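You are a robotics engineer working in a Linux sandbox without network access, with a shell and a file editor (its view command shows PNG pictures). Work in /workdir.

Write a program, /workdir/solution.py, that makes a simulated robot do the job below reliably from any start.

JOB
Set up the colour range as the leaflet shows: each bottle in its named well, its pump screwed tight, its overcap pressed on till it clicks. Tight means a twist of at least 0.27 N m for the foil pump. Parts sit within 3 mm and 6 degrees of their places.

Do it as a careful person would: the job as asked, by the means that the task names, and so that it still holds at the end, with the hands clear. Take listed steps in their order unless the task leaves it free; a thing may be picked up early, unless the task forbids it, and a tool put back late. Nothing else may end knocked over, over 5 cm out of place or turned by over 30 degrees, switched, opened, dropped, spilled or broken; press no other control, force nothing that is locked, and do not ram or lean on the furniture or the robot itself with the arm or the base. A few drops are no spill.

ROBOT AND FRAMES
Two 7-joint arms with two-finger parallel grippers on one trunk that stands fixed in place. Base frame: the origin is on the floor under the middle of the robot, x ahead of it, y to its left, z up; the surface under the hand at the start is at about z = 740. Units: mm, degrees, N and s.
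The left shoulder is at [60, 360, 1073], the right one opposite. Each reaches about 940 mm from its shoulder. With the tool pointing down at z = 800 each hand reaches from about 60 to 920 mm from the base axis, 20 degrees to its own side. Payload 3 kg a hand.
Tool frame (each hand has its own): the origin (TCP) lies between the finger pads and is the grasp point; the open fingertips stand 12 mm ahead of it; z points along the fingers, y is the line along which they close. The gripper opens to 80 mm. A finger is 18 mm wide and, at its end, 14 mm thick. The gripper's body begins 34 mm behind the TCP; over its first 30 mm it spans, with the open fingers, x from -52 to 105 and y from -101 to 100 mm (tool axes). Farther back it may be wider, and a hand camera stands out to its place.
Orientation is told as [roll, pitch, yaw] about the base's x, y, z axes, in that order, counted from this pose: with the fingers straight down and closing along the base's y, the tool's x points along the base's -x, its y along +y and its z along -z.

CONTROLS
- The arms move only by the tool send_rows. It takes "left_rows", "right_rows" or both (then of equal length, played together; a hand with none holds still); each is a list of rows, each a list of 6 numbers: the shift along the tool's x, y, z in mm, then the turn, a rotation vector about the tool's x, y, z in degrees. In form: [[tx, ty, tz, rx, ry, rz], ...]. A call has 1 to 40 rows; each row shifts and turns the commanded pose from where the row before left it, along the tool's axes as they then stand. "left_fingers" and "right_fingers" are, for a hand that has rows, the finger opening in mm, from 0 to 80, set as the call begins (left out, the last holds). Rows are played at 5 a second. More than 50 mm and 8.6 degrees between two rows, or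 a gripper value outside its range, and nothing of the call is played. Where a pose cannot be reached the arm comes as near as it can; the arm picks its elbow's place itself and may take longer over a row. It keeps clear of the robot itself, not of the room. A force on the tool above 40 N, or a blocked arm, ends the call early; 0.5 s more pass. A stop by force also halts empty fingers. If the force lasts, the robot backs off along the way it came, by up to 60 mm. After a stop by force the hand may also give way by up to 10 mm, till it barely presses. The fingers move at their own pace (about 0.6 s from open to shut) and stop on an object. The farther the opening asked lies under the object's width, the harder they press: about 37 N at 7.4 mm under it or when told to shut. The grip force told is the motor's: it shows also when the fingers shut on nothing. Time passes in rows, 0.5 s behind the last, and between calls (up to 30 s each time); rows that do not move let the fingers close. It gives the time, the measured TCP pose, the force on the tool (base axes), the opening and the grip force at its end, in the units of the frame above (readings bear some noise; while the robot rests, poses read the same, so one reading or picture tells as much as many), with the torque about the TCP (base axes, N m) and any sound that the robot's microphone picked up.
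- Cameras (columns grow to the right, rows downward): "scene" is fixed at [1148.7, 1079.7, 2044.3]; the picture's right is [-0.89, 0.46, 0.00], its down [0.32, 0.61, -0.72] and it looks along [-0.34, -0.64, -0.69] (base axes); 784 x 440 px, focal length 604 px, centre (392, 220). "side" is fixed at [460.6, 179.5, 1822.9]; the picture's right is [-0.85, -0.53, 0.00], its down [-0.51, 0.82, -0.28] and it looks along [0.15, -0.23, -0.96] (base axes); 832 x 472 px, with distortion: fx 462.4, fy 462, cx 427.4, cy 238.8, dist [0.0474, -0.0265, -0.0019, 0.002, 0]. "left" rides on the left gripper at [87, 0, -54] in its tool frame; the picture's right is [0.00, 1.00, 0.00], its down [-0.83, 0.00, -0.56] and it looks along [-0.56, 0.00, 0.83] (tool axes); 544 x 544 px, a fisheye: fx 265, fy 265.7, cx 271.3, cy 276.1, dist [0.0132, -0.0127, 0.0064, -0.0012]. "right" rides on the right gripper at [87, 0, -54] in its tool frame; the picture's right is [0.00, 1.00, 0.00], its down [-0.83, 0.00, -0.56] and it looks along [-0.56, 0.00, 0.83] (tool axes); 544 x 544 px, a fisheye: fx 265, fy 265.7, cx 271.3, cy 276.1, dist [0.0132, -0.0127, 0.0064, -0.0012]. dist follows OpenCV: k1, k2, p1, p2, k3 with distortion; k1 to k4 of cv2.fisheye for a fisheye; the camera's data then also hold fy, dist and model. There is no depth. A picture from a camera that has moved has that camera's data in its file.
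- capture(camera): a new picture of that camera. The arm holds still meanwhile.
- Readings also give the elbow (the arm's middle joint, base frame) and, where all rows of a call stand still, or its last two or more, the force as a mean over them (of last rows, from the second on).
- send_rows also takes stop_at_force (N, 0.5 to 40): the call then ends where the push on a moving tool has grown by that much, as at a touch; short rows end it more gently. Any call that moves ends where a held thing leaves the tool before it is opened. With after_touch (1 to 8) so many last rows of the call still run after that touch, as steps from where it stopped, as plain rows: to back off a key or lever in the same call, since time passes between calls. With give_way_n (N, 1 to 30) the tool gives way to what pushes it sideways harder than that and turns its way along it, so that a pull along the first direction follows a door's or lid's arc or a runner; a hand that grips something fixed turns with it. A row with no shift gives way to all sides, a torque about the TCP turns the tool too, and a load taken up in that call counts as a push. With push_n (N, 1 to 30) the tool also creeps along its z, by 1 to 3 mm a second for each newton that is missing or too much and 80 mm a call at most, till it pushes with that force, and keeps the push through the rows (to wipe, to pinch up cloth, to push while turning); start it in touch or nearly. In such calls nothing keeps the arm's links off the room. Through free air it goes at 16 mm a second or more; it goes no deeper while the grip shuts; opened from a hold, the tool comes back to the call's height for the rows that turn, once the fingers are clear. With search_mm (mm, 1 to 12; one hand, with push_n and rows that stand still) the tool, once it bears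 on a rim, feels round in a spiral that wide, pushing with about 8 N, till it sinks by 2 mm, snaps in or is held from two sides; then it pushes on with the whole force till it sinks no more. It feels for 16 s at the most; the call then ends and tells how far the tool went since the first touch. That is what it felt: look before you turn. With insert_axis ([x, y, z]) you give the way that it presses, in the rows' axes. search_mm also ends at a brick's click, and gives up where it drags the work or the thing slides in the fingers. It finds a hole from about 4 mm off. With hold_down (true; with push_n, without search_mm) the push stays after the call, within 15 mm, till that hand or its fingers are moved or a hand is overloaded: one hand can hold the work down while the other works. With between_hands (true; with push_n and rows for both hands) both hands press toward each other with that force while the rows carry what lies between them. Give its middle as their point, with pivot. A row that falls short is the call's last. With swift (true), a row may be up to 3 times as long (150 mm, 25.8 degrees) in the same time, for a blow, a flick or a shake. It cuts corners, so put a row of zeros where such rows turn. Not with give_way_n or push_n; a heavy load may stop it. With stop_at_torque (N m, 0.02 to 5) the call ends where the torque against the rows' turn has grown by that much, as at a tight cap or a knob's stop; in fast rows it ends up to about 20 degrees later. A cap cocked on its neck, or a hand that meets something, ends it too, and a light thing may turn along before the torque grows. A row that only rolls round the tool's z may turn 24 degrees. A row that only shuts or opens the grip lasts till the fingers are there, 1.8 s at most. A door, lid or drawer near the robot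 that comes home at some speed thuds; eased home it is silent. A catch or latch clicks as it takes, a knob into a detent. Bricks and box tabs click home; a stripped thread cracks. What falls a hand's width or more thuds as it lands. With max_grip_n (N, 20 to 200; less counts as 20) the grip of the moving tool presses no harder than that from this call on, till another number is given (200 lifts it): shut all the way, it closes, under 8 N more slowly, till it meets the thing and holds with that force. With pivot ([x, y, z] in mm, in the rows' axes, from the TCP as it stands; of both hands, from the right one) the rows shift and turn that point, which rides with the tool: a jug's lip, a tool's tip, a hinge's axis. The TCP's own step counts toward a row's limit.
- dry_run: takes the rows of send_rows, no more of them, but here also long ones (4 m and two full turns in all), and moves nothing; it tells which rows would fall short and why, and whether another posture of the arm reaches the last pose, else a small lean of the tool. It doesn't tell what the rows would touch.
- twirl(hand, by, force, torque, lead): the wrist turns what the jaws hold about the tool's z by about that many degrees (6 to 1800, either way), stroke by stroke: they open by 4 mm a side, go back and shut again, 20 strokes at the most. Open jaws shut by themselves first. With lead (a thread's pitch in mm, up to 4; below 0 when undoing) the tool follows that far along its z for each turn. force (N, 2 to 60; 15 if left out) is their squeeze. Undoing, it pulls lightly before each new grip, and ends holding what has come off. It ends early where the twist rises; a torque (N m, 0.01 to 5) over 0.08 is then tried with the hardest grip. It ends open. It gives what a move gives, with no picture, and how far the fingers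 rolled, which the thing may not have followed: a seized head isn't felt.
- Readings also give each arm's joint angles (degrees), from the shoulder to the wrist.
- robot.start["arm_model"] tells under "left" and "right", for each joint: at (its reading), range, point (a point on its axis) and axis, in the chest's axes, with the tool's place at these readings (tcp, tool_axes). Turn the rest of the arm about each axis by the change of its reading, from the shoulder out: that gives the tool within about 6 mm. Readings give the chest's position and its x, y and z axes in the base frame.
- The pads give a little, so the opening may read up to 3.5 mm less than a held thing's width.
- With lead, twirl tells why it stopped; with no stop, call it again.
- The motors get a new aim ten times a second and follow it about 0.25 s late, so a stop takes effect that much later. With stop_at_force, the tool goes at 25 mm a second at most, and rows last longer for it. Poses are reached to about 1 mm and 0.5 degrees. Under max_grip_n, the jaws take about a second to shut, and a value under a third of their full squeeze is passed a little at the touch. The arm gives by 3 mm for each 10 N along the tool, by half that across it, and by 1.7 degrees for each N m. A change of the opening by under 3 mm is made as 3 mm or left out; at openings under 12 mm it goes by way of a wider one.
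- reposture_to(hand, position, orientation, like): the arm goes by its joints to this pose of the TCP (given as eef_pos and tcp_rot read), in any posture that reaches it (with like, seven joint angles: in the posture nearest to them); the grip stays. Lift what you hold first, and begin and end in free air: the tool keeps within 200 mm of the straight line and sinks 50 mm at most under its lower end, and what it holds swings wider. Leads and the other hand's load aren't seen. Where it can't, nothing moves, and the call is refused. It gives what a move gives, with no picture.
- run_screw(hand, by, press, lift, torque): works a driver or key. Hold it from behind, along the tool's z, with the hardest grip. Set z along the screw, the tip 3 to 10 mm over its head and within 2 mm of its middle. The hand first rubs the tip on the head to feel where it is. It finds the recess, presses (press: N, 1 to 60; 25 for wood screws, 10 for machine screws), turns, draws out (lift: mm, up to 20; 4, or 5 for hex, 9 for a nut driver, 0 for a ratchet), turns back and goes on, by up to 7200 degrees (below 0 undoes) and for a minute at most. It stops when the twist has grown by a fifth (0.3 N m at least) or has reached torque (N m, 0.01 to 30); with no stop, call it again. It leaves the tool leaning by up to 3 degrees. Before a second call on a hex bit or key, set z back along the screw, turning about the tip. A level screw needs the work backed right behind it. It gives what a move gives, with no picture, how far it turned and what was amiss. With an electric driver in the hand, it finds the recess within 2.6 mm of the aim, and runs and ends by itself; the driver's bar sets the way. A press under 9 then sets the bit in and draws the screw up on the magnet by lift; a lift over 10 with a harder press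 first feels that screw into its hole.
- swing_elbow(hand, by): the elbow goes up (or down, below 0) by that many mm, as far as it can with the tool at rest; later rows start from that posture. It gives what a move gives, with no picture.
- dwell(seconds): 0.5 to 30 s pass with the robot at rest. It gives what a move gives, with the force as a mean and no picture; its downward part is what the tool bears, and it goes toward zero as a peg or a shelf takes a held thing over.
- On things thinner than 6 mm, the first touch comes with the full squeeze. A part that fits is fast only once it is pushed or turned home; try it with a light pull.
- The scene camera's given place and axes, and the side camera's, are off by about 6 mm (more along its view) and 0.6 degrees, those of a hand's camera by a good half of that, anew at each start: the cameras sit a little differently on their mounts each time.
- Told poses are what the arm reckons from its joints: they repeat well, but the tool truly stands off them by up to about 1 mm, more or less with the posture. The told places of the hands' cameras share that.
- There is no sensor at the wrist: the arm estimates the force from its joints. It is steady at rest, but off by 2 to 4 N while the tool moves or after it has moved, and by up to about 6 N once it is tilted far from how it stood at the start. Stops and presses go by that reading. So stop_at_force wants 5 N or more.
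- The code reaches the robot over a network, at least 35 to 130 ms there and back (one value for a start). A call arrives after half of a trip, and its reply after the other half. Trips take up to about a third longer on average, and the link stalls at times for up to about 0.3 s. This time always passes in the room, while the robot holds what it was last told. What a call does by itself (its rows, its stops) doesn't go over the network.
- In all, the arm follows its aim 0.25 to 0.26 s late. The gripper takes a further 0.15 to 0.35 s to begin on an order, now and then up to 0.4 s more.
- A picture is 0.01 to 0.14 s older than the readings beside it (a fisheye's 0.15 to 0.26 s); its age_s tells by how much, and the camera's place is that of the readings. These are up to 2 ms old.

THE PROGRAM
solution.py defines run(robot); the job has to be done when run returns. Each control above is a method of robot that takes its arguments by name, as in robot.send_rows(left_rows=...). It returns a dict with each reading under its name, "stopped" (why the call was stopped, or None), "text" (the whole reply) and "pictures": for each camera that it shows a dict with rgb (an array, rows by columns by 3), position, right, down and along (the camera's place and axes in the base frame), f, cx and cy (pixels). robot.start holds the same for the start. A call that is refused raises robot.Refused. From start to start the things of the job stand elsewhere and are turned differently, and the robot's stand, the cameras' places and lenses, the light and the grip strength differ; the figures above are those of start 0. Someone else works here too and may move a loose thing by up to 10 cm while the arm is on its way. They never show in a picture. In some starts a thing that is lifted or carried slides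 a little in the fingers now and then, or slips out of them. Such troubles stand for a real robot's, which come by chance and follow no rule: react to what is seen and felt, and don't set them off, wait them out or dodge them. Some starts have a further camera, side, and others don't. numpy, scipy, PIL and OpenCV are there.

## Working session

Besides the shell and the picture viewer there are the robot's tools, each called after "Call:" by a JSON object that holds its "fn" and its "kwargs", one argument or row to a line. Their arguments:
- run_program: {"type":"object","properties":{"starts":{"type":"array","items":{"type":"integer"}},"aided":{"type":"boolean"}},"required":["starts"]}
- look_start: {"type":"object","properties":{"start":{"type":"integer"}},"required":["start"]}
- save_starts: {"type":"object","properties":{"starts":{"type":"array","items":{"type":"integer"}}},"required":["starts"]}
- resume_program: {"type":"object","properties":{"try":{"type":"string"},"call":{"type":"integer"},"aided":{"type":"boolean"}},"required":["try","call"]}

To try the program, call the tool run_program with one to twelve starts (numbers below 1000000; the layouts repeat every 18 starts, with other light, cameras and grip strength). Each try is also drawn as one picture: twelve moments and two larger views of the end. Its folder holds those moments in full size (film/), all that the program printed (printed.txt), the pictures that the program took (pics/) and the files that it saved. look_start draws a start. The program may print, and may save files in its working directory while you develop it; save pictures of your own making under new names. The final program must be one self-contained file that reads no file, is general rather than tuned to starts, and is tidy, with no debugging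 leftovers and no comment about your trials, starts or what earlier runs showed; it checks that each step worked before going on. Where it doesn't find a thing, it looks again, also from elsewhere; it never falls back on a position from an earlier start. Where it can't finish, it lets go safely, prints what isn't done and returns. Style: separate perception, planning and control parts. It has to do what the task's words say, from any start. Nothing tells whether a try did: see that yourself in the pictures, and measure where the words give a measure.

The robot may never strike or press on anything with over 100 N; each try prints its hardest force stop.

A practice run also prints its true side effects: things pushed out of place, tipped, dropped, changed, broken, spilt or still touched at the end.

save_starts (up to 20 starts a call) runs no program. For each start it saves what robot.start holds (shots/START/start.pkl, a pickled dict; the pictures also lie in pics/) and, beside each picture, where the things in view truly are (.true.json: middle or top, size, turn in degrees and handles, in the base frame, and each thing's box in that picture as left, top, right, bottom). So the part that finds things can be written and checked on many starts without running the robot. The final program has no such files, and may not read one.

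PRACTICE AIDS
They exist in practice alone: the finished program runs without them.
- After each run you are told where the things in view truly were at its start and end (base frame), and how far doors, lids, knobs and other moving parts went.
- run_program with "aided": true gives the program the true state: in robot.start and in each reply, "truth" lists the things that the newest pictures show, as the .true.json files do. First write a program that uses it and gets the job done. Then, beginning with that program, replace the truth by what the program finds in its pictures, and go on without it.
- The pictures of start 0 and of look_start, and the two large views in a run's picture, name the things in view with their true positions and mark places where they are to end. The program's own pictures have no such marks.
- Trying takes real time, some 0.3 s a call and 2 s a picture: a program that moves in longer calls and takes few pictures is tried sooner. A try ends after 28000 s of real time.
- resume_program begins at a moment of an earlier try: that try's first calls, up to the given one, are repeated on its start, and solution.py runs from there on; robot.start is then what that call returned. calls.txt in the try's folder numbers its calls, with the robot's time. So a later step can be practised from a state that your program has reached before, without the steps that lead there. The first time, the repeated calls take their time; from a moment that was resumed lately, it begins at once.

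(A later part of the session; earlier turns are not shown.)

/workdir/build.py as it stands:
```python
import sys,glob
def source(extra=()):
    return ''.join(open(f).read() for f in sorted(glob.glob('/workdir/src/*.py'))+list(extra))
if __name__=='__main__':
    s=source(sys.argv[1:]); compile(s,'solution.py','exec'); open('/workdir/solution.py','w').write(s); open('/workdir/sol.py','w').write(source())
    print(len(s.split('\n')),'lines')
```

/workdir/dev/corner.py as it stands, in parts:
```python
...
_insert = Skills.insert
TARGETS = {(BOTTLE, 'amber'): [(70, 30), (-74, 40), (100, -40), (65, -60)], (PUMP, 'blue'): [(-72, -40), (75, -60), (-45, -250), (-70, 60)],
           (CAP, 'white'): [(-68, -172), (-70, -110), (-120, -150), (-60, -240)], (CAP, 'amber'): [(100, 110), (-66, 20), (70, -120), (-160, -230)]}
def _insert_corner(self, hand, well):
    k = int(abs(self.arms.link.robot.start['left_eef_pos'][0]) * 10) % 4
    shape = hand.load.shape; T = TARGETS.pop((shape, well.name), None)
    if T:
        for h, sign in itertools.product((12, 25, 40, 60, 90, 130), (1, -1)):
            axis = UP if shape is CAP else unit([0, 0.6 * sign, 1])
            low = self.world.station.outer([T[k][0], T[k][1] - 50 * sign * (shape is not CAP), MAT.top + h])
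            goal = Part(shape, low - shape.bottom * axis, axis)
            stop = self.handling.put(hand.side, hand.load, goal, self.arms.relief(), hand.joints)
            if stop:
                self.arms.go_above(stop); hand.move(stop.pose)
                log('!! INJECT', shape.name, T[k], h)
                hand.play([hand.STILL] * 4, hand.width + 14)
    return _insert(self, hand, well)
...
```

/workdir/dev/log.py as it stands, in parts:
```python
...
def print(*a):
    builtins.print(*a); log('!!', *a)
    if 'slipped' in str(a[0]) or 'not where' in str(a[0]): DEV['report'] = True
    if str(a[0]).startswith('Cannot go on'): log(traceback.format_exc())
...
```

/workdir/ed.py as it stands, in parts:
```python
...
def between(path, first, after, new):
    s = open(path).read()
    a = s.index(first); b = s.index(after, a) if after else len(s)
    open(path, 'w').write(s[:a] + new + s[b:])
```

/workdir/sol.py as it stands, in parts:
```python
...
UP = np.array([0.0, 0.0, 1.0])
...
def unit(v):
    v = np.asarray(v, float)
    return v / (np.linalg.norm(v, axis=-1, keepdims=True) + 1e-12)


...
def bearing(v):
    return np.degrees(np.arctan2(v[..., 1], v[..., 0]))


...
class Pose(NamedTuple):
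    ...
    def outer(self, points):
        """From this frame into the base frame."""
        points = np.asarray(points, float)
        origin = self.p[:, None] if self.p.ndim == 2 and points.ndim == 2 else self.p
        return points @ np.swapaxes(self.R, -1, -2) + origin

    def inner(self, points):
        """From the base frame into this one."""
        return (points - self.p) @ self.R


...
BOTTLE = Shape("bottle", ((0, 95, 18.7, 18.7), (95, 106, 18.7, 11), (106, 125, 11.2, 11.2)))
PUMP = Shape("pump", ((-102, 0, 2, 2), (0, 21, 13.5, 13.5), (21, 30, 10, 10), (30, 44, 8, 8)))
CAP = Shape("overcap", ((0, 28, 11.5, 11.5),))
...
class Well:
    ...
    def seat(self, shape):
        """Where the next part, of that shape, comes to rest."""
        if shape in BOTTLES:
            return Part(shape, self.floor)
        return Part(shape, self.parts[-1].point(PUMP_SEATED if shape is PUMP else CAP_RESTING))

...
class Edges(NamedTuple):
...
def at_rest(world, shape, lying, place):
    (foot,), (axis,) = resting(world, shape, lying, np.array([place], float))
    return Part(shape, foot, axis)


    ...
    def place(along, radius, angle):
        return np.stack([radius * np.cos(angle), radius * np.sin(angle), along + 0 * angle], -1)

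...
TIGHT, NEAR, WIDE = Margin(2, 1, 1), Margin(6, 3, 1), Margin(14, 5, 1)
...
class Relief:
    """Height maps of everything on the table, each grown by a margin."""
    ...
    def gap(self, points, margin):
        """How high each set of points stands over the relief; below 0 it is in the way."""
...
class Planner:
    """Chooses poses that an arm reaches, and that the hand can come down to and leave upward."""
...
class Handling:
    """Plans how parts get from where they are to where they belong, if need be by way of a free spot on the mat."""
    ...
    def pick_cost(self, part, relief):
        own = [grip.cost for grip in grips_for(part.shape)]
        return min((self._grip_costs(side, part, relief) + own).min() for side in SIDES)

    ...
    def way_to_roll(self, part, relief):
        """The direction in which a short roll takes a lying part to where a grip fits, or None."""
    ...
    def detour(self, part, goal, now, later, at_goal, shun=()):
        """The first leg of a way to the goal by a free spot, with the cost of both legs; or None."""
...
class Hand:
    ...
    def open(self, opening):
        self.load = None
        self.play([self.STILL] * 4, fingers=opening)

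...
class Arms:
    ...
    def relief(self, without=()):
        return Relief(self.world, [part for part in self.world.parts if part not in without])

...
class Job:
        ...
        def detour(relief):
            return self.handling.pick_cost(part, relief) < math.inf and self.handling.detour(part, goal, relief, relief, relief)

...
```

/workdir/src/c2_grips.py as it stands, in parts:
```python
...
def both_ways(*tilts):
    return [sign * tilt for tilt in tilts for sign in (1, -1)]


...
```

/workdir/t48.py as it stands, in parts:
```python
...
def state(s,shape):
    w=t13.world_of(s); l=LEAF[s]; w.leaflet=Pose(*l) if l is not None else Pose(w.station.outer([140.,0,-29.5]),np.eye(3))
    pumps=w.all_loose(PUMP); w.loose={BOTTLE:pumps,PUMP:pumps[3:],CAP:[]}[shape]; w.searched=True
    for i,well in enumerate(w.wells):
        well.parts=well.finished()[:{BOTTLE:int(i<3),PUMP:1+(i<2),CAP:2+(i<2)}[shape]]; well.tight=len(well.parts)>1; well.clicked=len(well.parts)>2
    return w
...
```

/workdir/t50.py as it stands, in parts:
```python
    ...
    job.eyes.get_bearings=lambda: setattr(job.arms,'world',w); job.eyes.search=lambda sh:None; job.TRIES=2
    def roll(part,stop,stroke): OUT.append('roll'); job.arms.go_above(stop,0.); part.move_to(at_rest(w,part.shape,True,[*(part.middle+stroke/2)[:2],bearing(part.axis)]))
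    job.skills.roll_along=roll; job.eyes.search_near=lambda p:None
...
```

```bash
cd /workdir; export OMP_NUM_THREADS=1; cat > t51.py <<'E'
import sys; A=sys.argv[1:]; sys.argv=sys.argv[:1]
from t48 import *
s=10; pl=Planner(t13.start)
w=state(s,CAP)
for well in w.wells: well.parts=[]
H=Handling(pl,w); print('leaflet',w.station.inner(w.leaflet.p),bearing(w.leaflet.R[:,0]), w.station.p)
for a in (82,262):
  for x in range(55,135,6):
    p=at_rest(w,BOTTLE,True,[*w.station.outer([x,-89,0])[:2],a]); p.oriented=True; p.colour='amber'; w.loose=[p]
    R=Relief(w,[]); goal=w.wells[3].seat(BOTTLE)
    c=H.pick_cost(p,R); d=H.detour(p,goal,R,R,R) if np.isfinite(c) else None
    way=H.way_to_roll(p,R)
    print(a,x,w.station.inner(p.middle),'pick %.1f'%c,'detour',d and round(d.cost,1),'way',None if way is None else way.round(1))
E
python t51.py
```

```text
leaflet [166.1  19.5 -29.5] -1.5499999999984502 [654.3 -79.5 775. ]
82 55 [ 55.  -89.   -6.3] pick inf detour None way [-1.   0.1  0. ]
82 61 [ 61.  -89.   -6.3] pick inf detour None way [ 1.  -0.1 -0. ]
82 67 [ 67.  -89.   -6.3] pick inf detour None way [ 1.  -0.1 -0. ]
82 73 [ 73.  -89.   -6.3] pick inf detour None way [ 1.  -0.1 -0. ]
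82 79 [ 79.  -89.   -6.3] pick 14.8 detour 17.8 way [ 1.  -0.1 -0. ]
82 85 [ 85.  -89.   -6.3] pick inf detour None way [ 1.  -0.1 -0. ]
82 91 [ 91.  -89.   -6.3] pick 22.8 detour 25.7 way [-1.   0.1  0. ]
82 97 [ 97.  -89.   -6.3] pick 16.8 detour 19.7 way [ 1.  -0.1 -0. ]
82 103 [103.  -89.   -6.3] pick 13.8 detour 16.8 way [-1.   0.1  0. ]
82 109 [109.  -89.1 -11.8] pick 20.5 detour 23.4 way [-1.   0.1  0. ]
82 115 [115.  -89.  -16.3] pick inf detour None way [-1.   0.1  0. ]
82 121 [121.  -89.  -16.3] pick inf detour None way [-1.   0.1  0. ]
82 127 [127.  -89.  -16.3] pick inf detour None way [-1.   0.1  0. ]
82 133 [133.  -89.  -16.3] pick inf detour None way [-1.   0.1  0. ]
262 55 [ 55.  -89.   -6.3] pick inf detour None way [-1.   0.1 -0. ]
262 61 [ 61.  -89.   -6.3] pick inf detour None way [ 1.  -0.1  0. ]
262 67 [ 67.  -89.   -6.3] pick inf detour None way [ 1.  -0.1  0. ]
262 73 [ 73.  -89.   -6.3] pick inf detour None way [ 1.  -0.1  0. ]
262 79 [ 79.  -89.   -6.3] pick inf detour None way [ 1.  -0.1  0. ]
262 85 [ 85.  -89.   -6.3] pick 14.8 detour 15.3 way [ 1.  -0.1  0. ]
262 91 [ 91.  -89.   -6.3] pick 13.8 detour 16.7 way [ 1.  -0.1  0. ]
262 97 [ 97.  -89.   -6.3] pick 13.8 detour 16.7 way [-1.   0.1 -0. ]
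262 103 [103.  -88.7  -3.4] pick 9.1 detour 9.7 way [-1.   0.1 -0. ]
262 109 [109.  -88.9  -9.7] pick inf detour None way [-1.   0.1 -0. ]
262 115 [115.  -89.  -16.3] pick inf detour None way [-1.   0.1 -0. ]
262 121 [121.  -89.  -16.3] pick inf detour None way [-1.   0.1 -0. ]
262 127 [127.  -89.  -16.3] pick inf detour None way [-1.   0.1 -0. ]
262 133 [133.  -89.  -16.3] pick inf detour None way [-1.   0.1 -0. ]
```

```bash
cd /workdir; export OMP_NUM_THREADS=1; sed -e 's/^CASES=.*/CASES={BOTTLE:[(73,-89,82)],PUMP:[],/' -e "s/def roll(part,stop,stroke): OUT.append('roll');/def roll(part,stop,stroke): OUT.append('roll'); print(w.station.inner(part.middle),bearing(part.axis),stroke,[(len(ws),round(job.handling.pick_cost(part,r),1)) for ws,r in job.clearings(part)]);/" t50.py > t52.py; python t52.py 10 0 2>&1 | cut -c1-250
```

```text
[ 73.  -89.   -6.3] 82.0 [24.8 -3.5 -0. ] [(0, np.float64(inf)), (1, np.float64(inf)), (1, np.float64(inf)), (1, np.float64(inf)), (2, np.float64(inf)), (2, np.float64(inf)), (3, np.float64(inf))]
[ 85.4 -90.7  -6.3] 82.0 [-24.8   3.5   0. ] [(0, np.float64(inf)), (1, np.float64(inf)), (1, np.float64(inf)), (1, np.float64(inf)), (2, np.float64(inf)), (2, np.float64(inf)), (3, np.float64(inf))]
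[ 73.  -89.   -6.3] 82.0 [24.8 -3.5 -0. ] [(0, np.float64(inf)), (1, np.float64(inf)), (1, np.float64(inf)), (1, np.float64(inf)), (2, np.float64(inf)), (2, np.float64(inf)), (3, np.float64(inf))]
[ 85.4 -90.7  -6.3] 82.0 [-24.8   3.5   0. ] [(0, np.float64(inf)), (1, np.float64(inf)), (1, np.float64(inf)), (1, np.float64(inf)), (2, np.float64(inf)), (2, np.float64(inf)), (3, np.float64(inf))]
[ 73.  -89.   -6.3] 82.0 [24.8 -3.5 -0. ] [(0, np.float64(inf)), (1, np.float64(inf)), (1, np.float64(inf)), (1, np.float64(inf)), (2, np.float64(inf)), (2, np.float64(inf)), (3, np.float64(inf))]
[ 85.4 -90.7  -6.3] 82.0 [-24.8   3.5   0. ] [(0, np.float64(inf)), (1, np.float64(inf)), (1, np.float64(inf)), (1, np.float64(inf)), (2, np.float64(inf)), (2, np.float64(inf)), (3, np.float64(inf))]
[ 73.  -89.   -6.3] 82.0 [24.8 -3.5 -0. ] [(0, np.float64(inf)), (1, np.float64(inf)), (1, np.float64(inf)), (1, np.float64(inf)), (2, np.float64(inf)), (2, np.float64(inf)), (3, np.float64(inf))]
[ 85.4 -90.7  -6.3] 82.0 [-24.8   3.5   0. ] [(0, np.float64(inf)), (1, np.float64(inf)), (1, np.float64(inf)), (1, np.float64(inf)), (2, np.float64(inf)), (2, np.float64(inf)), (3, np.float64(inf))]
NO  bottle (73, -89, 82) b* roll roll roll roll !!no bottle co roll roll roll roll !!no bottle co b bad 0 t 17
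```

```bash
cd /workdir; export OMP_NUM_THREADS=1; python - <<'E'
from ed import *
between('src/c2_grips.py','    def way_to_roll','    def on_crest','''    def way_to_roll(self, part, relief):
        """The direction in which a short roll best takes a lying part to where a grip fits, or None."""
        def promise(way):
            places = part.middle + np.arange(6.0, 45.0, 6.0)[:, None] * way
            places = itertools.takewhile(lambda place: relief.gap(place[None] + part.shape.radius * way, TIGHT) >= 0, places)
            rests = (at_rest(self.world, part.shape, True, [*place[:2], bearing(part.axis)]) for place in places)
            return sum(1 / (1 + self.pick_cost(rest, relief)) for rest in rests)

        ways = {promise(way): way for way in both_ways(unit(np.cross(UP, part.axis))) if part.lying}
        return ways[max(ways)] if any(ways) else None

''')
E
python build.py; (python t50.py 10 0 > o1.txt 2>&1 &  python t50.py 10 12 > o2.txt 2>&1; wait); cut -c1-200 o1.txt o2.txt
```

```text
2614 lines
OK  bottle (73, -89, 82) b* roll roll b* !!no bottle co b b bad 0 t 24
OK  bottle (66, 57, 91) b* b* roll roll b* !!no bottle co b b b bad 0 t 25
OK  bottle (68, -33, 88) b* roll b* b* !!no bottle co b b b bad 0 t 28
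OK  bottle (99, -13, 92) b* b* !!no bottle co b b bad 0 t 21
OK  bottle (-72, 20, 90) b* b* roll roll b* !!no bottle co b b b bad 0 t 28
OK  bottle (-95, -40, 90) b* b bad 0 t 5
OK  bottle (127, -54, 90) roll roll b* b* !!no bottle co b b bad 0 t 23
NO  pump (-84, -96, 80) !!no pump coul !!no pump coul bad 0 t 9
OK  pump (-65, 11, 90) c* c* b* roll roll p* !!no pump coul c c b p bad 0 t 29
NO  pump (58, -127, -78) !!no pump coul !!no pump coul bad 0 t 7
NO  pump (-118, -147, 16) !!no pump coul !!no pump coul bad 0 t 8
NO  pump (-48, -274, 80) !!no pump coul !!no pump coul bad 0 t 7
OK  pump (-20, -97, 10) c* b* c* p* !!no pump coul c c b p bad 0 t 33
NO  overcap (-68, -172, 40) !!no overcap c !!no overcap c bad 0 t 17
NO  overcap (-63, -191, None) !!no overcap c !!no overcap c bad 0 t 16
OK  overcap (100, 102, 20) c* c* o* !!no overcap c c c o bad 0 t 41
OK  overcap (-30, -150, 30) c* o* !!no overcap c c o bad 0 t 34
OK  overcap (14, -32, 0) c* c* o* !!no overcap c c c o bad 0 t 39
OK  overcap (61, 91, 70) c* o* !!no overcap c c o bad 0 t 33
NO  overcap (48, 18, None) !!no overcap c !!no overcap c bad 0 t 16
OK  overcap (-83, -94, 57) o* o bad 0 t 9
NO  overcap (-98, -142, 47) !!no overcap c !!no overcap c bad 0 t 17
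OK  overcap (126, 51, 60) c* c* c* o* !!no overcap c c c c o bad 0 t 42
```

```bash
cd /workdir; export OMP_NUM_THREADS=1; (python jobsim.py 0 1 2 3 4 5 6 7 8 > j1.txt 2>&1 &  python jobsim.py 9 10 11 12 13 14 15 16 17 > j2.txt 2>&1; wait); cat j1.txt j2.txt | sed -E 's/\[[^]]*\]//g' | cut -c1-200
```

```text
0 o* b b b b b p p p p RP p RP o RP o o o o* o RP !!The colour range is set up. rows 2713 calls 387 bad 0 t 33
1 b b b b b* b RP p p RP p p p RP o o o o o* o RP !!The colour range is set up. rows 2910 calls 394 bad 0 t 31
2 o* b b b b b p p p p RP p o RP o RP o o o !!The colour range is set up. rows 2651 calls 376 bad 0 t 24
3 b b b b b p p p RP p p RP o o RP o* o o RP o* o !!The colour range is set up. rows 2670 calls 388 bad 0 t 42
4 b b b b b p p p RP p p o o o* o o* o RP o* o !!The colour range is set up. rows 2805 calls 396 bad 0 t 49
5 b b b b* b b RP RP p p RP p p p o o RP o o RP o* o !!The colour range is set up. rows 2916 calls 393 bad 0 t 32
6 b b b b b p p RP p p p RP o o o RP o o !!The colour range is set up. rows 2626 calls 367 bad 0 t 18
7 o* b b b b b p p p p RP p o o o* o RP o* o o* o RP !!The colour range is set up. rows 2966 calls 412 bad 0 t 61
8 b* o* o* b b b b b p p p RP p p RP o o o o o !!The colour range is set up. rows 2838 calls 404 bad 0 t 40
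9 o* b b b b b p p RP p p p o o o o o* o !!The colour range is set up. rows 2678 calls 389 bad 0 t 38
10 b b b b b p p RP p p p o o o RP o o* o RP !!The colour range is set up. rows 2686 calls 376 bad 0 t 28
11 b b b b b p p p p RP p o o o* o o* o RP o !!The colour range is set up. rows 2651 calls 390 bad 0 t 41
12 b b b b b p p p RP p p o o RP o RP o o !!The colour range is set up. rows 2696 calls 369 bad 0 t 20
13 b b b b b p p p RP p p RP o RP o o o* o o* o RP !!The colour range is set up. rows 2674 calls 388 bad 0 t 41
14 o* b b b b b* b p p p p RP p o RP o RP o o RP o !!The colour range is set up. rows 2771 calls 392 bad 0 t 30
15 b b b b RP b p p p RP p p o RP o o o o RP !!The colour range is set up. rows 2732 calls 371 bad 0 t 18
16 b b b b b* b p p p RP p p o o* o RP o* o RP o* o RP o* o RP !!The colour range is set up. rows 3101 calls 424 bad 0 t 60
17 b b b b b p p RP p p p RP o RP o RP o RP o* o RP o* o RP !!The colour range is set up. rows 2759 calls 387 bad 0 t 39
```

```bash
cd /workdir; ls runs | tail -8; grep -h INJECT runs/038_*/log.txt | head -20; python - <<'E'
import re
s=open('dev/corner.py').read()
a=s.index('TARGETS = '); b=s.index('def _insert_corner')
s=s[:a]+'''TARGETS = {(BOTTLE, 'amber'): [(70, 30), (70, -89), (100, -40), (65, -60)], (PUMP, 'blue'): [(-72, -40), (75, -40), (-65, 11), (-70, 60)],
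           (CAP, 'white'): [(100, 102), (-30, -150), (14, -32), (61, 91)], (CAP, 'amber'): [(100, 10), (-66, 20), (70, -100), (110, 51)]}
'''+s[b:]
open('dev/corner.py','w').write(s)
E
python build.py dev/log.py dev/corner.py
```

```text
036_start1018
036_start1019
037_start122
037_start124
038_start128
038_start129
038_start136
038_start138
!! INJECT bottle (-74, 40) 12
!! INJECT pump (75, -60) 12
!! INJECT overcap (-70, -110) 130
!! INJECT bottle (100, -40) 12
!! INJECT pump (-45, -250) 12
!! INJECT overcap (-120, -150) 25
!! INJECT bottle (70, 30) 12
!! INJECT pump (-72, -40) 12
!! INJECT overcap (-68, -172) 90
!! INJECT bottle (65, -60) 12
!! INJECT overcap (-60, -240) 25
2783 lines
```

Call:
{"fn": "run_program", "kwargs": {
  "starts": [128,129,136,138],
  "aided": true
}}

```text
start 128: the program ran to its end; ended at 2522 s after 1897 calls; force stops 0; side effects: none; picture: runs/039_start128/film.png
truly, at the start (base frame, mm): display bottle middle [811.0, 209.0, 812.0], turned 36.0 degrees; display bottle middle [828.0, 396.0, 812.0], turned 152.0 degrees; display bottle middle [560.0, 67.0, 812.0], turned -59.0 degrees; display bottle middle [713.0, 300.0, 812.0], turned 48.0 degrees; display bottle middle [560.0, 400.0, 812.0], turned 62.0 degrees; foil pump middle [637.0, -226.0, 829.0], turned -90.0 degrees; pump overcap middle [635.0, 134.0, 761.0], turned -73.0 degrees; foil pump middle [637.0, -276.0, 829.0], turned -90.0 degrees; pump overcap middle [784.0, 269.0, 761.0], turned 94.0 degrees; foil pump middle [637.0, -326.0, 829.0], turned -90.0 degrees; pump overcap middle [825.0, 125.0, 761.0], turned 131.0 degrees; foil pump middle [637.0, -376.0, 829.0], turned -90.0 degrees; pump overcap middle [620.0, 235.0, 761.0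], turned -5.0 degrees; foil pump middle [637.0, -426.0, 829.0], turned -90.0 degrees; pump overcap middle [547.0, 244.0, 761.0], turned 179.0 degrees; first foil pump head middle [637.0, -226.0, 901.0], slid to -0.0 (shut 0.0, open 5.0)
truly, at the end (base frame, mm): display bottle middle [757.0, 99.0, 820.0], turned -92.0 degrees; display bottle middle [757.0, 35.0, 820.0], turned -28.0 degrees; display bottle middle [756.0, -30.0, 820.0], turned 154.0 degrees; display bottle middle [826.0, -82.0, 769.0], turned 3.0 degrees; display bottle middle [756.0, -157.0, 820.0], turned -143.0 degrees; foil pump middle [757.0, 99.0, 831.0], turned -12.0 degrees; pump overcap middle [756.0, -30.0, 901.0], turned -165.0 degrees; foil pump middle [757.0, 35.0, 831.0], turned 22.0 degrees; pump overcap middle [757.0, 99.0, 901.0], turned 83.0 degrees; foil pump middle [915.0, -142.0, 808.0], turned 70.0 degrees; pump overcap middle [756.0, -157.0, 901.0], turned -120.0 degrees; foil pump middle [756.0, -30.0, 831.0], turned 57.0 degrees; pump overcap middle [757.0, 35.0, 901.0], turned -110.0 degrees; foil pump middle [756.0, -157.0, 831.0], turned 33.0 degrees; pump overcap middle [727.0, -180.0, 790.0], turned 165.0 degrees
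truly, parts that move: first foil pump head slides from 0 (shut) to 5 (open) mm: -0 at the start, -0 to -0 on the way, -0 at the end; third foil pump head slides from 0 (shut) to 5 (open) mm: -0 at the start, -0 to -0 on the way, -0 at the end; fifth foil pump head slides from 0 (shut) to 5 (open) mm: -0 at the start, -0 to -0 on the way, -0 at the end; second foil pump head slides from 0 (shut) to 5 (open) mm: -0 at the start, -0 to -0 on the way, -0 at the end; fourth foil pump head slides from 0 (shut) to 5 (open) mm: -0 at the start, -0 to -0 on the way, -0 at the end
the amber bottle slipped out of the left hand; trying anew
no bottle could be brought straight to the amber well; trying anew
no bottle could be brought straight to the amber well; trying anew
no bottle could be brought straight to the amber well; trying anew
no bottle could be brought straight to the amber well; trying anew
no bottle could be brought straight to the amber well; trying anew
the pump slipped out of the right hand; trying anew
the overcap slipped out of the left hand; trying anew
the overcap is not where it was; trying anew
Not done: the amber well has no bottle.

start 129: the program ran to its end; ended at 2617 s after 1821 calls; force stops 4, the hardest at 42 N; side effects: none; picture: runs/039_start129/film.png
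truly, at the start (base frame, mm): display bottle middle [515.0, -237.0, 812.0], turned -166.0 degrees; display bottle middle [403.0, 243.0, 812.0], turned -48.0 degrees; display bottle middle [399.0, 117.0, 812.0], turned -131.0 degrees; display bottle middle [448.0, 41.0, 812.0], turned 9.0 degrees; display bottle middle [644.0, 299.0, 812.0], turned -171.0 degrees; foil pump middle [487.0, -326.0, 829.0], turned -90.0 degrees; pump overcap middle [599.0, 67.0, 761.0], turned -171.0 degrees; foil pump middle [487.0, -376.0, 829.0], turned -90.0 degrees; pump overcap middle [471.0, -81.0, 761.0], turned -130.0 degrees; foil pump middle [487.0, -426.0, 829.0], turned -90.0 degrees; pump overcap middle [518.0, -133.0, 761.0], turned 33.0 degrees; foil pump middle [487.0, -476.0, 829.0], turned -90.0 degrees; pump overcap middle [500.0, 111.0, 761.0], turned 137.0 degrees; foil pump middle [487.0, -526.0, 829.0], turned -90.0 degrees; pump overcap middle [425.0, -83.0, 761.0], turned -109.0 degrees; second foil pump head middle [487.0, -376.0, 901.0], slid to -0.0 (shut 0.0, open 5.0)
truly, at the end (base frame, mm): display bottle middle [607.0, -1.0, 820.0], turned 98.0 degrees; display bottle middle [607.0, -65.0, 820.0], turned -179.0 degrees; display bottle middle [607.0, -129.0, 820.0], turned 86.0 degrees; display bottle middle [605.0, -194.0, 820.0], turned 10.0 degrees; display bottle middle [606.0, -256.0, 820.0], turned -30.0 degrees; foil pump middle [607.0, -1.0, 831.0], turned 8.0 degrees; pump overcap middle [605.0, -194.0, 901.0], turned -105.0 degrees; foil pump middle [607.0, -129.0, 831.0], turned -8.0 degrees; pump overcap middle [607.0, -129.0, 901.0], turned -60.0 degrees; foil pump middle [607.0, -65.0, 831.0], turned 102.0 degrees; pump overcap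 middle [606.0, -256.0, 901.0], turned -75.0 degrees; foil pump middle [606.0, -256.0, 831.0], turned -146.0 degrees; pump overcap middle [607.0, -1.0, 901.0], turned 120.0 degrees; foil pump middle [605.0, -194.0, 831.0], turned 50.0 degrees; pump overcap middle [607.0, -65.0, 901.0], turned -59.0 degrees; pump hanger middle [487.0, -426.0, 808.0], turned -90.0 degrees
truly, parts that move: second foil pump head slides from 0 (shut) to 5 (open) mm: -0 at the start, -0 to -0 on the way, -0 at the end; first foil pump head slides from 0 (shut) to 5 (open) mm: -0 at the start, -0 to -0 on the way, -0 at the end; third foil pump head slides from 0 (shut) to 5 (open) mm: -0 at the start, -0 to -0 on the way, -0 at the end; fourth foil pump head slides from 0 (shut) to 5 (open) mm: -0 at the start, -0 to -0 on the way, -0 at the end; fifth foil pump head slides from 0 (shut) to 5 (open) mm: -0 at the start, -0 to -0 on the way, -0 at the end
the amber bottle slipped out of the right hand; trying anew
no bottle could be brought straight to the amber well; trying anew
the pump slipped out of the right hand; trying anew
no pump could be brought straight to the clear well; trying anew
the overcap slipped out of the right hand; trying anew
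no overcap could be brought straight to the clear well; trying anew
The colour range is set up.

start 136: the program ran to its end; ended at 3823 s after 2720 calls; force stops 0; side effects: none; picture: runs/039_start136/film.png
truly, at the start (base frame, mm): display bottle middle [549.0, 85.0, 812.0], turned -104.0 degrees; display bottle middle [655.0, 293.0, 812.0], turned -36.0 degrees; display bottle middle [698.0, 183.0, 812.0], turned -168.0 degrees; display bottle middle [722.0, 46.0, 812.0], turned 2.0 degrees; display bottle middle [695.0, 424.0, 759.0], turned -10.0 degrees; foil pump middle [537.0, -276.0, 829.0], turned -90.0 degrees; pump overcap middle [695.0, 133.0, 761.0], turned -115.0 degrees; foil pump middle [537.0, -326.0, 829.0], turned -90.0 degrees; pump overcap middle [464.0, 125.0, 761.0], turned 75.0 degrees; foil pump middle [537.0, -376.0, 829.0], turned -90.0 degrees; pump overcap middle [505.0, -44.0, 761.0], turned 78.0 degrees; foil pump middle [537.0, -426.0, 829.0], turned -90.0 degrees; pump overcap middle [503.0, 169.0, 761.0], turned -105.0 degrees; foil pump middle [537.0, -476.0, 829.0], turned -90.0 degrees; pump overcap middle [566.0, -171.0, 761.0], turned 56.0 degrees; first foil pump head middle [537.0, -276.0, 901.0], slid to -0.0 (shut 0.0, open 5.0)
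truly, at the end (base frame, mm): display bottle middle [655.0, 49.0, 820.0], turned -54.0 degrees; display bottle middle [656.0, -15.0, 820.0], turned -138.0 degrees; display bottle middle [656.0, -79.0, 820.0], turned 96.0 degrees; display bottle middle [656.0, -143.0, 820.0], turned 144.0 degrees; display bottle middle [656.0, -207.0, 820.0], turned 136.0 degrees; foil pump middle [655.0, 49.0, 831.0], turned 147.0 degrees; pump overcap middle [656.0, -79.0, 901.0], turned -167.0 degrees; foil pump middle [656.0, -15.0, 831.0], turned -98.0 degrees; pump overcap middle [656.0, -207.0, 901.0], turned 105.0 degrees; foil pump middle [656.0, -79.0, 831.0], turned -7.0 degrees; pump overcap middle [655.0, 49.0, 901.0], turned 44.0 degrees; foil pump middle [656.0, -207.0, 831.0], turned -93.0 degrees; pump overcap middle [656.0, -15.0, 901.0], turned 122.0 degrees; foil pump middle [656.0, -143.0, 831.0], turned -19.0 degrees; pump overcap middle [720.0, 291.0, 761.0], turned 45.0 degrees; pump hanger middle [537.0, -376.0, 808.0], turned -90.0 degrees
truly, parts that move: first foil pump head slides from 0 (shut) to 5 (open) mm: -0 at the start, -0 to -0 on the way, -0 at the end; third foil pump head slides from 0 (shut) to 5 (open) mm: -0 at the start, -0 to -0 on the way, -0 at the end; fourth foil pump head slides from 0 (shut) to 5 (open) mm: -0 at the start, -0 to 1.1 on the way, -0 at the end; fifth foil pump head slides from 0 (shut) to 5 (open) mm: -0 at the start, -0 to -0 on the way, -0 at the end; second foil pump head slides from 0 (shut) to 5 (open) mm: -0 at the start, -0 to -0 on the way, -0 at the end
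the white bottle slipped out of the left hand; trying anew
the amber bottle slipped out of the left hand; trying anew
no bottle could be brought straight to the amber well; trying anew
the clear bottle slipped out of the left hand; trying anew
the pump slipped out of the right hand; trying anew
the pump slipped out of the right hand; trying anew
the overcap slipped out of the left hand; trying anew
the overcap slipped out of the left hand; trying anew
the overcap slipped out of the right hand; trying anew
no overcap could be brought straight to the amber well; trying anew
the overcap is not where it was; trying anew
the overcap is not where it was; trying anew
the overcap is not where it was; trying anew
no overcap could be brought straight to the amber well; trying anew
the black closed bottle is not where it was; trying anew
Not done: the amber well has no clicked overcap.

start 138: the program ran to its end; ended at 2495 s after 1814 calls; force stops 0; side effects: range dome on the floor; picture: runs/039_start138/film.png
truly, at the start (base frame, mm): display bottle middle [484.0, 229.0, 812.0], turned 62.0 degrees; display bottle middle [748.0, 363.0, 812.0], turned -67.0 degrees; display bottle middle [512.0, 78.0, 812.0], turned 73.0 degrees; display bottle middle [475.0, 395.0, 812.0], turned 149.0 degrees; display bottle middle [551.0, 409.0, 812.0], turned -137.0 degrees; foil pump middle [537.0, -226.0, 829.0], turned -90.0 degrees; pump overcap middle [451.0, 132.0, 761.0], turned -122.0 degrees; foil pump middle [537.0, -276.0, 829.0], turned -90.0 degrees; pump overcap middle [681.0, 313.0, 761.0], turned -109.0 degrees; foil pump middle [537.0, -326.0, 829.0], turned -90.0 degrees; pump overcap middle [686.0, 356.0, 761.0], turned 74.0 degrees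; foil pump middle [537.0, -376.0, 829.0], turned -90.0 degrees; pump overcap middle [502.0, -81.0, 761.0], turned 65.0 degrees; foil pump middle [537.0, -426.0, 829.0], turned -90.0 degrees; pump overcap middle [526.0, 155.0, 761.0], turned -56.0 degrees; first foil pump head middle [537.0, -226.0, 901.0], slid to -0.0 (shut 0.0, open 5.0)
truly, at the end (base frame, mm): display bottle middle [656.0, 99.0, 820.0], turned -73.0 degrees; display bottle middle [656.0, 34.0, 820.0], turned 159.0 degrees; display bottle middle [785.0, 5.0, 759.0], turned 1.0 degrees; display bottle middle [568.0, 152.0, 768.0], turned 93.0 degrees; display bottle middle [656.0, -159.0, 820.0], turned 13.0 degrees; foil pump middle [656.0, 99.0, 831.0], turned 50.0 degrees; pump overcap middle [656.0, 99.0, 901.0], turned -59.0 degrees; foil pump middle [656.0, 34.0, 831.0], turned 31.0 degrees; pump overcap middle [656.0, 34.0, 901.0], turned -135.0 degrees; foil pump middle [656.0, -159.0, 831.0], turned 30.0 degrees; pump overcap middle [656.0, -159.0, 901.0], turned 60.0 degrees; foil pump middle [537.0, -376.0, 829.0], turned -90.0 degrees; pump overcap middle [502.0, -81.0, 761.0], turned 65.0 degrees; foil pump middle [537.0, -426.0, 829.0], turned -90.0 degrees; pump overcap middle [10.0, -355.0, 12.0], turned 138.0 degrees; fifth foil pump head middle [537.0, -426.0, 901.0], slid to -0.0 (shut 0.0, open 5.0)
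truly, parts that move: first foil pump head slides from 0 (shut) to 5 (open) mm: -0 at the start, -0 to -0 on the way, -0 at the end; third foil pump head slides from 0 (shut) to 5 (open) mm: -0 at the start, -0 to -0 on the way, -0 at the end; fifth foil pump head slides from 0 (shut) to 5 (open) mm: -0 at the start, -0 to -0 on the way, -0 at the end; fourth foil pump head slides from 0 (shut) to 5 (open) mm: -0 at the start, -0 to -0 on the way, -0 at the end; second foil pump head slides from 0 (shut) to 5 (open) mm: -0 at the start, -0 to -0 on the way, -0 at the end
the amber bottle slipped out of the left hand; trying anew
no bottle could be brought straight to the amber well; trying anew
the blue bottle slipped out of the left hand; trying anew
no bottle could be brought straight to the blue well; trying anew
no bottle could be brought straight to the blue well; trying anew
no bottle could be brought straight to the blue well; trying anew
no bottle is found for the amber well; trying anew
no bottle is found for the amber well; trying anew
no bottle could be brought straight to the blue well; trying anew
no bottle could be brought straight to the blue well; trying anew
no bottle is found for the amber well; trying anew
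no bottle is found for the amber well; trying anew
the overcap is not where it was; trying anew
Not done: the blue well has no bottle; the amber well has no bottle.
```

```bash
cd /workdir; for s in 128 138; do echo == $s; grep -nE "^>|!!|vote|falls" runs/039_start$s/log.txt | grep -vE "> (let_stand|insert|inspect|work_in|screw|press|orient|fit_|survey)|vote|lean .* tilt [0-2]\.. true" | cut -c1-170 | head -70; done
```

```text
== 128
89:> stand_bottle black
90:>> lay_aside overcap@[824.9, 125.8, 761.5]ax[-0.64, 0.77, 0.0] overcap@[755.1, -29.5, 901.0]ax[0.0, 0.0, 1.0]
91:>>> pick T(overcap@[824.9, 125.8, 761.5]ax[-0.64, 0.77, 0.0] -> [580.3, -80.1, 761.5] left phi 999 cost 14.6)
104:>>> put_down overcap@[580.3, -80.1, 761.5]ax[0.0, 1.0, 0.0]
115:>> put_back black
116:>>> pick T(black bottle@[810.9, 209.9, 812.5]ax[0.0, 0.0, 1.0] -> [754.8, 98.5, 820.5] left phi 0 cost 0.3)
145:> stand_bottle white
146:>> put_back white
147:>>> pick T(white bottle@[827.8, 396.4, 812.5]ax[0.0, 0.0, 1.0] -> [755.0, 34.5, 820.5] left phi -15 cost 0.5)
176:> stand_bottle blue
177:>> put_back blue
178:>>> pick T(blue bottle@[560.5, 67.4, 812.5]ax[0.0, 0.0, 1.0] -> [755.1, -29.5, 820.5] right phi -15 cost 0.5)
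207:> stand_bottle amber
208:>> put_back amber
209:>>> pick T(amber bottle@[713.0, 300.9, 812.5]ax[0.0, 0.0, 1.0] -> [755.3, -93.5, 820.5] left phi -30 cost 1.0)
227:!! INJECT bottle (70, -89) 90
229:!! the amber bottle slipped out of the left hand; trying anew
231:> search_near amber bottle@[825.4, -135.6, 893.8]ax[0.0, 0.51, 0.86]
264:!! found bottle@[820.9, -82.1, 768.7]ax[-0.05, 1.0, 0.0] local [65.6, -52.7, -6.3] true-err [-1.1, -0.1, -0.3] tilt 90 yaw 3.0
265:> stand_bottle amber
266:>> put_back amber
267:>>> lay_aside amber bottle@[820.9, -82.1, 768.7]ax[-0.05, 1.0, 0.0] bottle@[755.3, -93.5, 820.5]ax[0.0, 0.0, 1.0]
268:>>> free_up amber bottle@[820.9, -82.1, 768.7]ax[-0.05, 1.0, 0.0] bottle@[755.3, -93.5, 820.5]ax[0.0, 0.0, 1.0]
269:!! no bottle could be brought straight to the amber well; trying anew
270:> stand_bottle clear
271:>> put_back clear
272:>>> pick T(clear bottle@[559.6, 400.3, 812.5]ax[0.0, 0.0, 1.0] -> [755.5, -157.5, 820.5] left phi 45 cost 1.3)
307:> stand_bottle amber
308:>> put_back amber
309:>>> lay_aside amber bottle@[820.9, -82.1, 768.7]ax[-0.05, 1.0, 0.0] bottle@[755.3, -93.5, 820.5]ax[0.0, 0.0, 1.0]
310:>>> free_up amber bottle@[820.9, -82.1, 768.7]ax[-0.05, 1.0, 0.0] bottle@[755.3, -93.5, 820.5]ax[0.0, 0.0, 1.0]
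311:!! no bottle could be brought straight to the amber well; trying anew
312:> stand_bottle amber
313:>> put_back amber
314:>>> lay_aside amber bottle@[820.9, -82.1, 768.7]ax[-0.05, 1.0, 0.0] bottle@[755.3, -93.5, 820.5]ax[0.0, 0.0, 1.0]
315:>>> free_up amber bottle@[820.9, -82.1, 768.7]ax[-0.05, 1.0, 0.0] bottle@[755.3, -93.5, 820.5]ax[0.0, 0.0, 1.0]
316:!! no bottle could be brought straight to the amber well; trying anew
317:> stand_bottle amber
318:>> put_back amber
319:>>> lay_aside amber bottle@[820.9, -82.1, 768.7]ax[-0.05, 1.0, 0.0] bottle@[755.3, -93.5, 820.5]ax[0.0, 0.0, 1.0]
320:>>> free_up amber bottle@[820.9, -82.1, 768.7]ax[-0.05, 1.0, 0.0] bottle@[755.3, -93.5, 820.5]ax[0.0, 0.0, 1.0]
321:!! no bottle could be brought straight to the amber well; trying anew
322:> stand_bottle amber
323:>> put_back amber
324:>>> lay_aside amber bottle@[820.9, -82.1, 768.7]ax[-0.05, 1.0, 0.0] bottle@[755.3, -93.5, 820.5]ax[0.0, 0.0, 1.0]
325:>>> free_up amber bottle@[820.9, -82.1, 768.7]ax[-0.05, 1.0, 0.0] bottle@[755.3, -93.5, 820.5]ax[0.0, 0.0, 1.0]
326:!! no bottle could be brought straight to the amber well; trying anew
338:>> pick T(pump@[637.6, -226.1, 887.0]ax[0.0, 0.0, 1.0] -> [754.5, 98.5, 893.5] left phi -15 cost 5.7)
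439:>> pick T(pump@[637.7, -275.8, 887.0]ax[0.0, 0.0, 1.0] -> [753.7, 35.5, 893.5] right phi 15 cost 5.7)
560:>> pick T(pump@[638.0, -326.2, 887.0]ax[0.0, 0.0, 1.0] -> [755.0, -29.5, 893.5] right phi 0 cost 2.5)
578:!! INJECT pump (75, -40) 12
580:!! the pump slipped out of the right hand; trying anew
582:> search_near pump@[830.6, -83.1, 867.9]ax[-0.0, -0.51, 0.86]
604:!! UNFOUND foil pump [915.0, -142.0, 808.0] local [159.5, -112.9, 33.0] tilt 131 yaw 70.0 [750.0, 866.0]
655:!! found pump@[872.9, -152.2, 770.7]ax[-0.74, -0.17, -0.65] local [117.4, -123.0, -4.3] true-err [0.6, -0.2, 0.6] tilt 131 yaw 70.0
667:>> pick T(pump@[638.2, -376.4, 887.0]ax[0.0, 0.0, 1.0] -> [755.0, -29.5, 893.5] right phi 0 cost 2.5)
765:>> pick T(pump@[638.1, -426.4, 887.0]ax[0.0, 0.0, 1.0] -> [754.4, -157.0, 893.5] right phi 0 cost 1.8)
950:>> pick T(overcap@[783.6, 270.2, 761.5]ax[0.07, -1.0, 0.0] -> [754.8, 98.5, 902.0] left phi -60 cost 1.7)
1020:>> pick T(overcap@[546.7, 244.8, 761.5]ax[1.0, -0.06, 0.0] -> [755.0, 34.5, 902.0] left phi 68 cost 5.3)
1035:!! INJECT overcap (-30, -150) 130
1037:!! the overcap slipped out of the left hand; trying anew
1039:> search_near overcap@[725.1, -179.5, 894.0]ax[-0.0, -0.0, 1.0]
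1134:!! UNFOUND pump overcap [727.0, -180.0, 790.0] local [-28.6, -150.4, 15.0] tilt 0 yaw 165.0 [776.0, 804.0]
1625:!! found overcap@[727.5, -179.8, 789.0]ax[0.0, 0.0, 1.0] local [-28.1, -150.2, 14.0] true-err [0.5, 0.2, -1.0] tilt 0 yaw 165.0
1626:>> pick T(overcap@[620.4, 235.7, 761.5]ax[-1.0, 0.07, -0.0] -> [755.0, 34.5, 902.0] right phi -45 cost 1.7)
1634:!! the overcap is not where it was; trying anew
1635:> search_near overcap@[621.3, 234.7, 761.5]ax[-1.0, 0.07, 0.0]
1668:!! found overcap@[697.7, 208.0, 761.5]ax[0.99, -0.17, 0.0] local [-56.7, 237.7, -13.5] true-err [0.7, 1.0, -0.5] tilt 90 yaw -100.0
1704:>> pick T(overcap@[635.3, 134.7, 761.5]ax[-0.29, 0.96, -0.0] -> [755.1, -29.5, 902.0] left phi 60 cost 3.0)
1757:>> pick T(overcap@[580.1, -80.5, 761.5]ax[-0.0, -1.0, -0.0] -> [755.5, -157.5, 902.0] right phi 90 cost 2.4)
== 138
72:> stand_bottle black
73:>> put_back black
74:>>> pick T(black bottle@[484.3, 228.7, 812.5]ax[0.0, 0.0, 1.0] -> [654.9, 97.8, 820.5] right phi 0 cost 0.1)
103:> stand_bottle white
104:>> put_back white
105:>>> pick T(white bottle@[748.1, 363.2, 812.5]ax[0.0, 0.0, 1.0] -> [654.9, 33.8, 820.5] left phi 0 cost 0.2)
134:> stand_bottle blue
135:>> put_back blue
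136:>>> pick T(blue bottle@[512.0, 77.9, 812.5]ax[0.0, 0.0, 1.0] -> [655.0, -30.2, 820.5] right phi 0 cost 0.1)
165:> stand_bottle amber
166:>> put_back amber
167:>>> pick T(amber bottle@[474.9, 395.3, 812.5]ax[0.0, 0.0, 1.0] -> [655.0, -94.2, 820.5] left phi 15 cost 0.9)
185:!! INJECT bottle (65, -60) 12
187:!! the amber bottle slipped out of the left hand; trying anew
189:> search_near amber bottle@[720.8, -107.6, 815.2]ax[0.0, 0.51, 0.86]
222:!! found bottle@[726.1, -63.2, 768.7]ax[0.06, 1.0, 0.0] local [71.1, -33.0, -6.3] true-err [-0.9, -0.2, -0.3] tilt 90 yaw -3.0
223:> stand_bottle amber
224:>> put_back amber
225:>>> lay_aside amber bottle@[726.1, -63.2, 768.7]ax[0.06, 1.0, 0.0] bottle@[655.0, -94.2, 820.5]ax[0.0, 0.0, 1.0]
226:>>> free_up amber bottle@[726.1, -63.2, 768.7]ax[0.06, 1.0, 0.0] bottle@[655.0, -94.2, 820.5]ax[0.0, 0.0, 1.0]
227:>>>> lay_aside blue bottle@[655.8, -29.5, 820.5]ax[0.0, 0.0, 1.0] bottle@[655.0, -30.2, 820.5]ax[0.0, 0.0, 1.0]
228:>>>>> pick T(blue bottle@[655.8, -29.5, 820.5]ax[0.0, 0.0, 1.0] -> [719.8, 219.8, 812.5] left phi 0 cost 7.9)
242:>>>>> put_down bottle@[719.8, 219.8, 812.5]ax[0.0, 0.0, 1.0]
253:>>>> roll_along amber bottle@[726.1, -63.2, 768.7]ax[0.06, 1.0, 0.0]
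265:>>>> search_near amber bottle@[726.1, -63.2, 768.7]ax[0.06, 1.0, 0.0]
296:!! found bottle@[739.9, -63.9, 766.6]ax[0.05, 1.0, 0.01] local [84.9, -33.7, -8.4] true-err [-0.1, 0.1, -1.4] tilt 90 yaw 177.0
297:>>> free_up amber bottle@[739.9, -63.9, 766.6]ax[0.05, 1.0, 0.01] bottle@[655.0, -94.2, 820.5]ax[0.0, 0.0, 1.0]
298:>>>> roll_along amber bottle@[739.9, -63.9, 766.6]ax[0.05, 1.0, 0.01]
309:>>>> search_near amber bottle@[739.9, -63.9, 766.6]ax[0.05, 1.0, 0.01]
337:!! found bottle@[753.7, -64.4, 768.7]ax[0.06, 1.0, 0.0] local [98.7, -34.2, -6.3] true-err [-1.3, -0.4, 0.7] tilt 90 yaw 177.0
338:>>> free_up amber bottle@[753.7, -64.4, 768.7]ax[0.06, 1.0, 0.0] bottle@[655.0, -94.2, 820.5]ax[0.0, 0.0, 1.0]
339:>>>> lay_aside amber bottle@[753.7, -64.4, 768.7]ax[0.06, 1.0, 0.0] bottle@[655.0, -94.2, 820.5]ax[0.0, 0.0, 1.0]
340:>>>>> pick T(amber bottle@[753.7, -64.4, 768.7]ax[0.06, 1.0, 0.0] -> [569.8, 249.7, 768.7] left phi 90 cost 24.8)
353:>>>>> put_down bottle@[569.8, 249.7, 768.7]ax[-1.0, 0.0, 0.0]
364:!! no bottle could be brought straight to the amber well; trying anew
365:> stand_bottle blue
366:>> put_back blue
367:>>> pick T(blue bottle@[719.8, 219.8, 812.5]ax[0.0, 0.0, 1.0] -> [655.0, -30.2, 820.5] left phi 0 cost 0.2)
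383:!! the blue bottle slipped out of the left hand; trying anew
385:> search_near blue bottle@[743.4, 32.1, 830.5]ax[0.04, -0.03, 1.0]
413:!! found bottle@[569.4, 200.4, 768.7]ax[-1.0, 0.02, 0.0] local [-85.4, 230.6, -6.3] true-err [0.4, -0.6, -0.3] tilt 90 yaw 90.0
414:!! UNFOUND display bottle [785.0, 5.0, 759.0] local [130.1, 35.1, -16.0] tilt 90 yaw 1.0 [732.0, 785.0]
415:> stand_bottle blue
416:>> put_back blue
417:>>> lay_aside blue bottle@[569.4, 200.4, 768.7]ax[-1.0, 0.02, 0.0] bottle@[655.0, -30.2, 820.5]ax[0.0, 0.0, 1.0]
418:>>> free_up blue bottle@[569.4, 200.4, 768.7]ax[-1.0, 0.02, 0.0] bottle@[655.0, -30.2, 820.5]ax[0.0, 0.0, 1.0]
419:>>>> roll_along blue bottle@[569.4, 200.4, 768.7]ax[-1.0, 0.02, 0.0]
428:>>>> search_near blue bottle@[569.4, 200.4, 768.7]ax[-1.0, 0.02, 0.0]
471:!! found bottle@[783.6, 4.6, 758.7]ax[0.02, -1.0, 0.0] local [128.6, 34.7, -16.3] true-err [-1.4, -0.4, -0.3] tilt 90 yaw 1.0
484:!! UNFOUND display bottle [570.0, 186.0, 768.0] local [-84.8, 216.3, -7.0] tilt 90 yaw 90.0 [742.0, 795.0]
661:>>> free_up blue bottle@[783.6, 4.6, 758.7]ax[0.02, -1.0, 0.0] bottle@[655.0, -30.2, 820.5]ax[0.0, 0.0, 1.0]
662:!! no bottle could be brought straight to the blue well; trying anew
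663:> stand_bottle clear
839:>> put_back clear
840:>>> pick T(clear bottle@[551.1, 409.3, 812.5]ax[0.0, 0.0, 1.0] -> [655.0, -158.2, 820.5] left phi 15 cost 0.8)
874:> stand_bottle blue
875:>> put_back blue
876:>>> lay_aside blue bottle@[783.6, 4.6, 758.7]ax[0.02, -1.0, 0.0] bottle@[655.0, -30.2, 820.5]ax[0.0, 0.0, 1.0]
877:>>> free_up blue bottle@[783.6, 4.6, 758.7]ax[0.02, -1.0, 0.0] bottle@[655.0, -30.2, 820.5]ax[0.0, 0.0, 1.0]
878:!! no bottle could be brought straight to the blue well; trying anew
879:> stand_bottle blue
880:>> put_back blue
881:>>> lay_aside blue bottle@[783.6, 4.6, 758.7]ax[0.02, -1.0, 0.0] bottle@[655.0, -30.2, 820.5]ax[0.0, 0.0, 1.0]
882:>>> free_up blue bottle@[783.6, 4.6, 758.7]ax[0.02, -1.0, 0.0] bottle@[655.0, -30.2, 820.5]ax[0.0, 0.0, 1.0]
883:!! no bottle could be brought straight to the blue well; trying anew
884:> stand_bottle amber
885:>> put_back amber
886:!! no bottle is found for the amber well; trying anew
887:> stand_bottle amber
888:>> put_back amber
```

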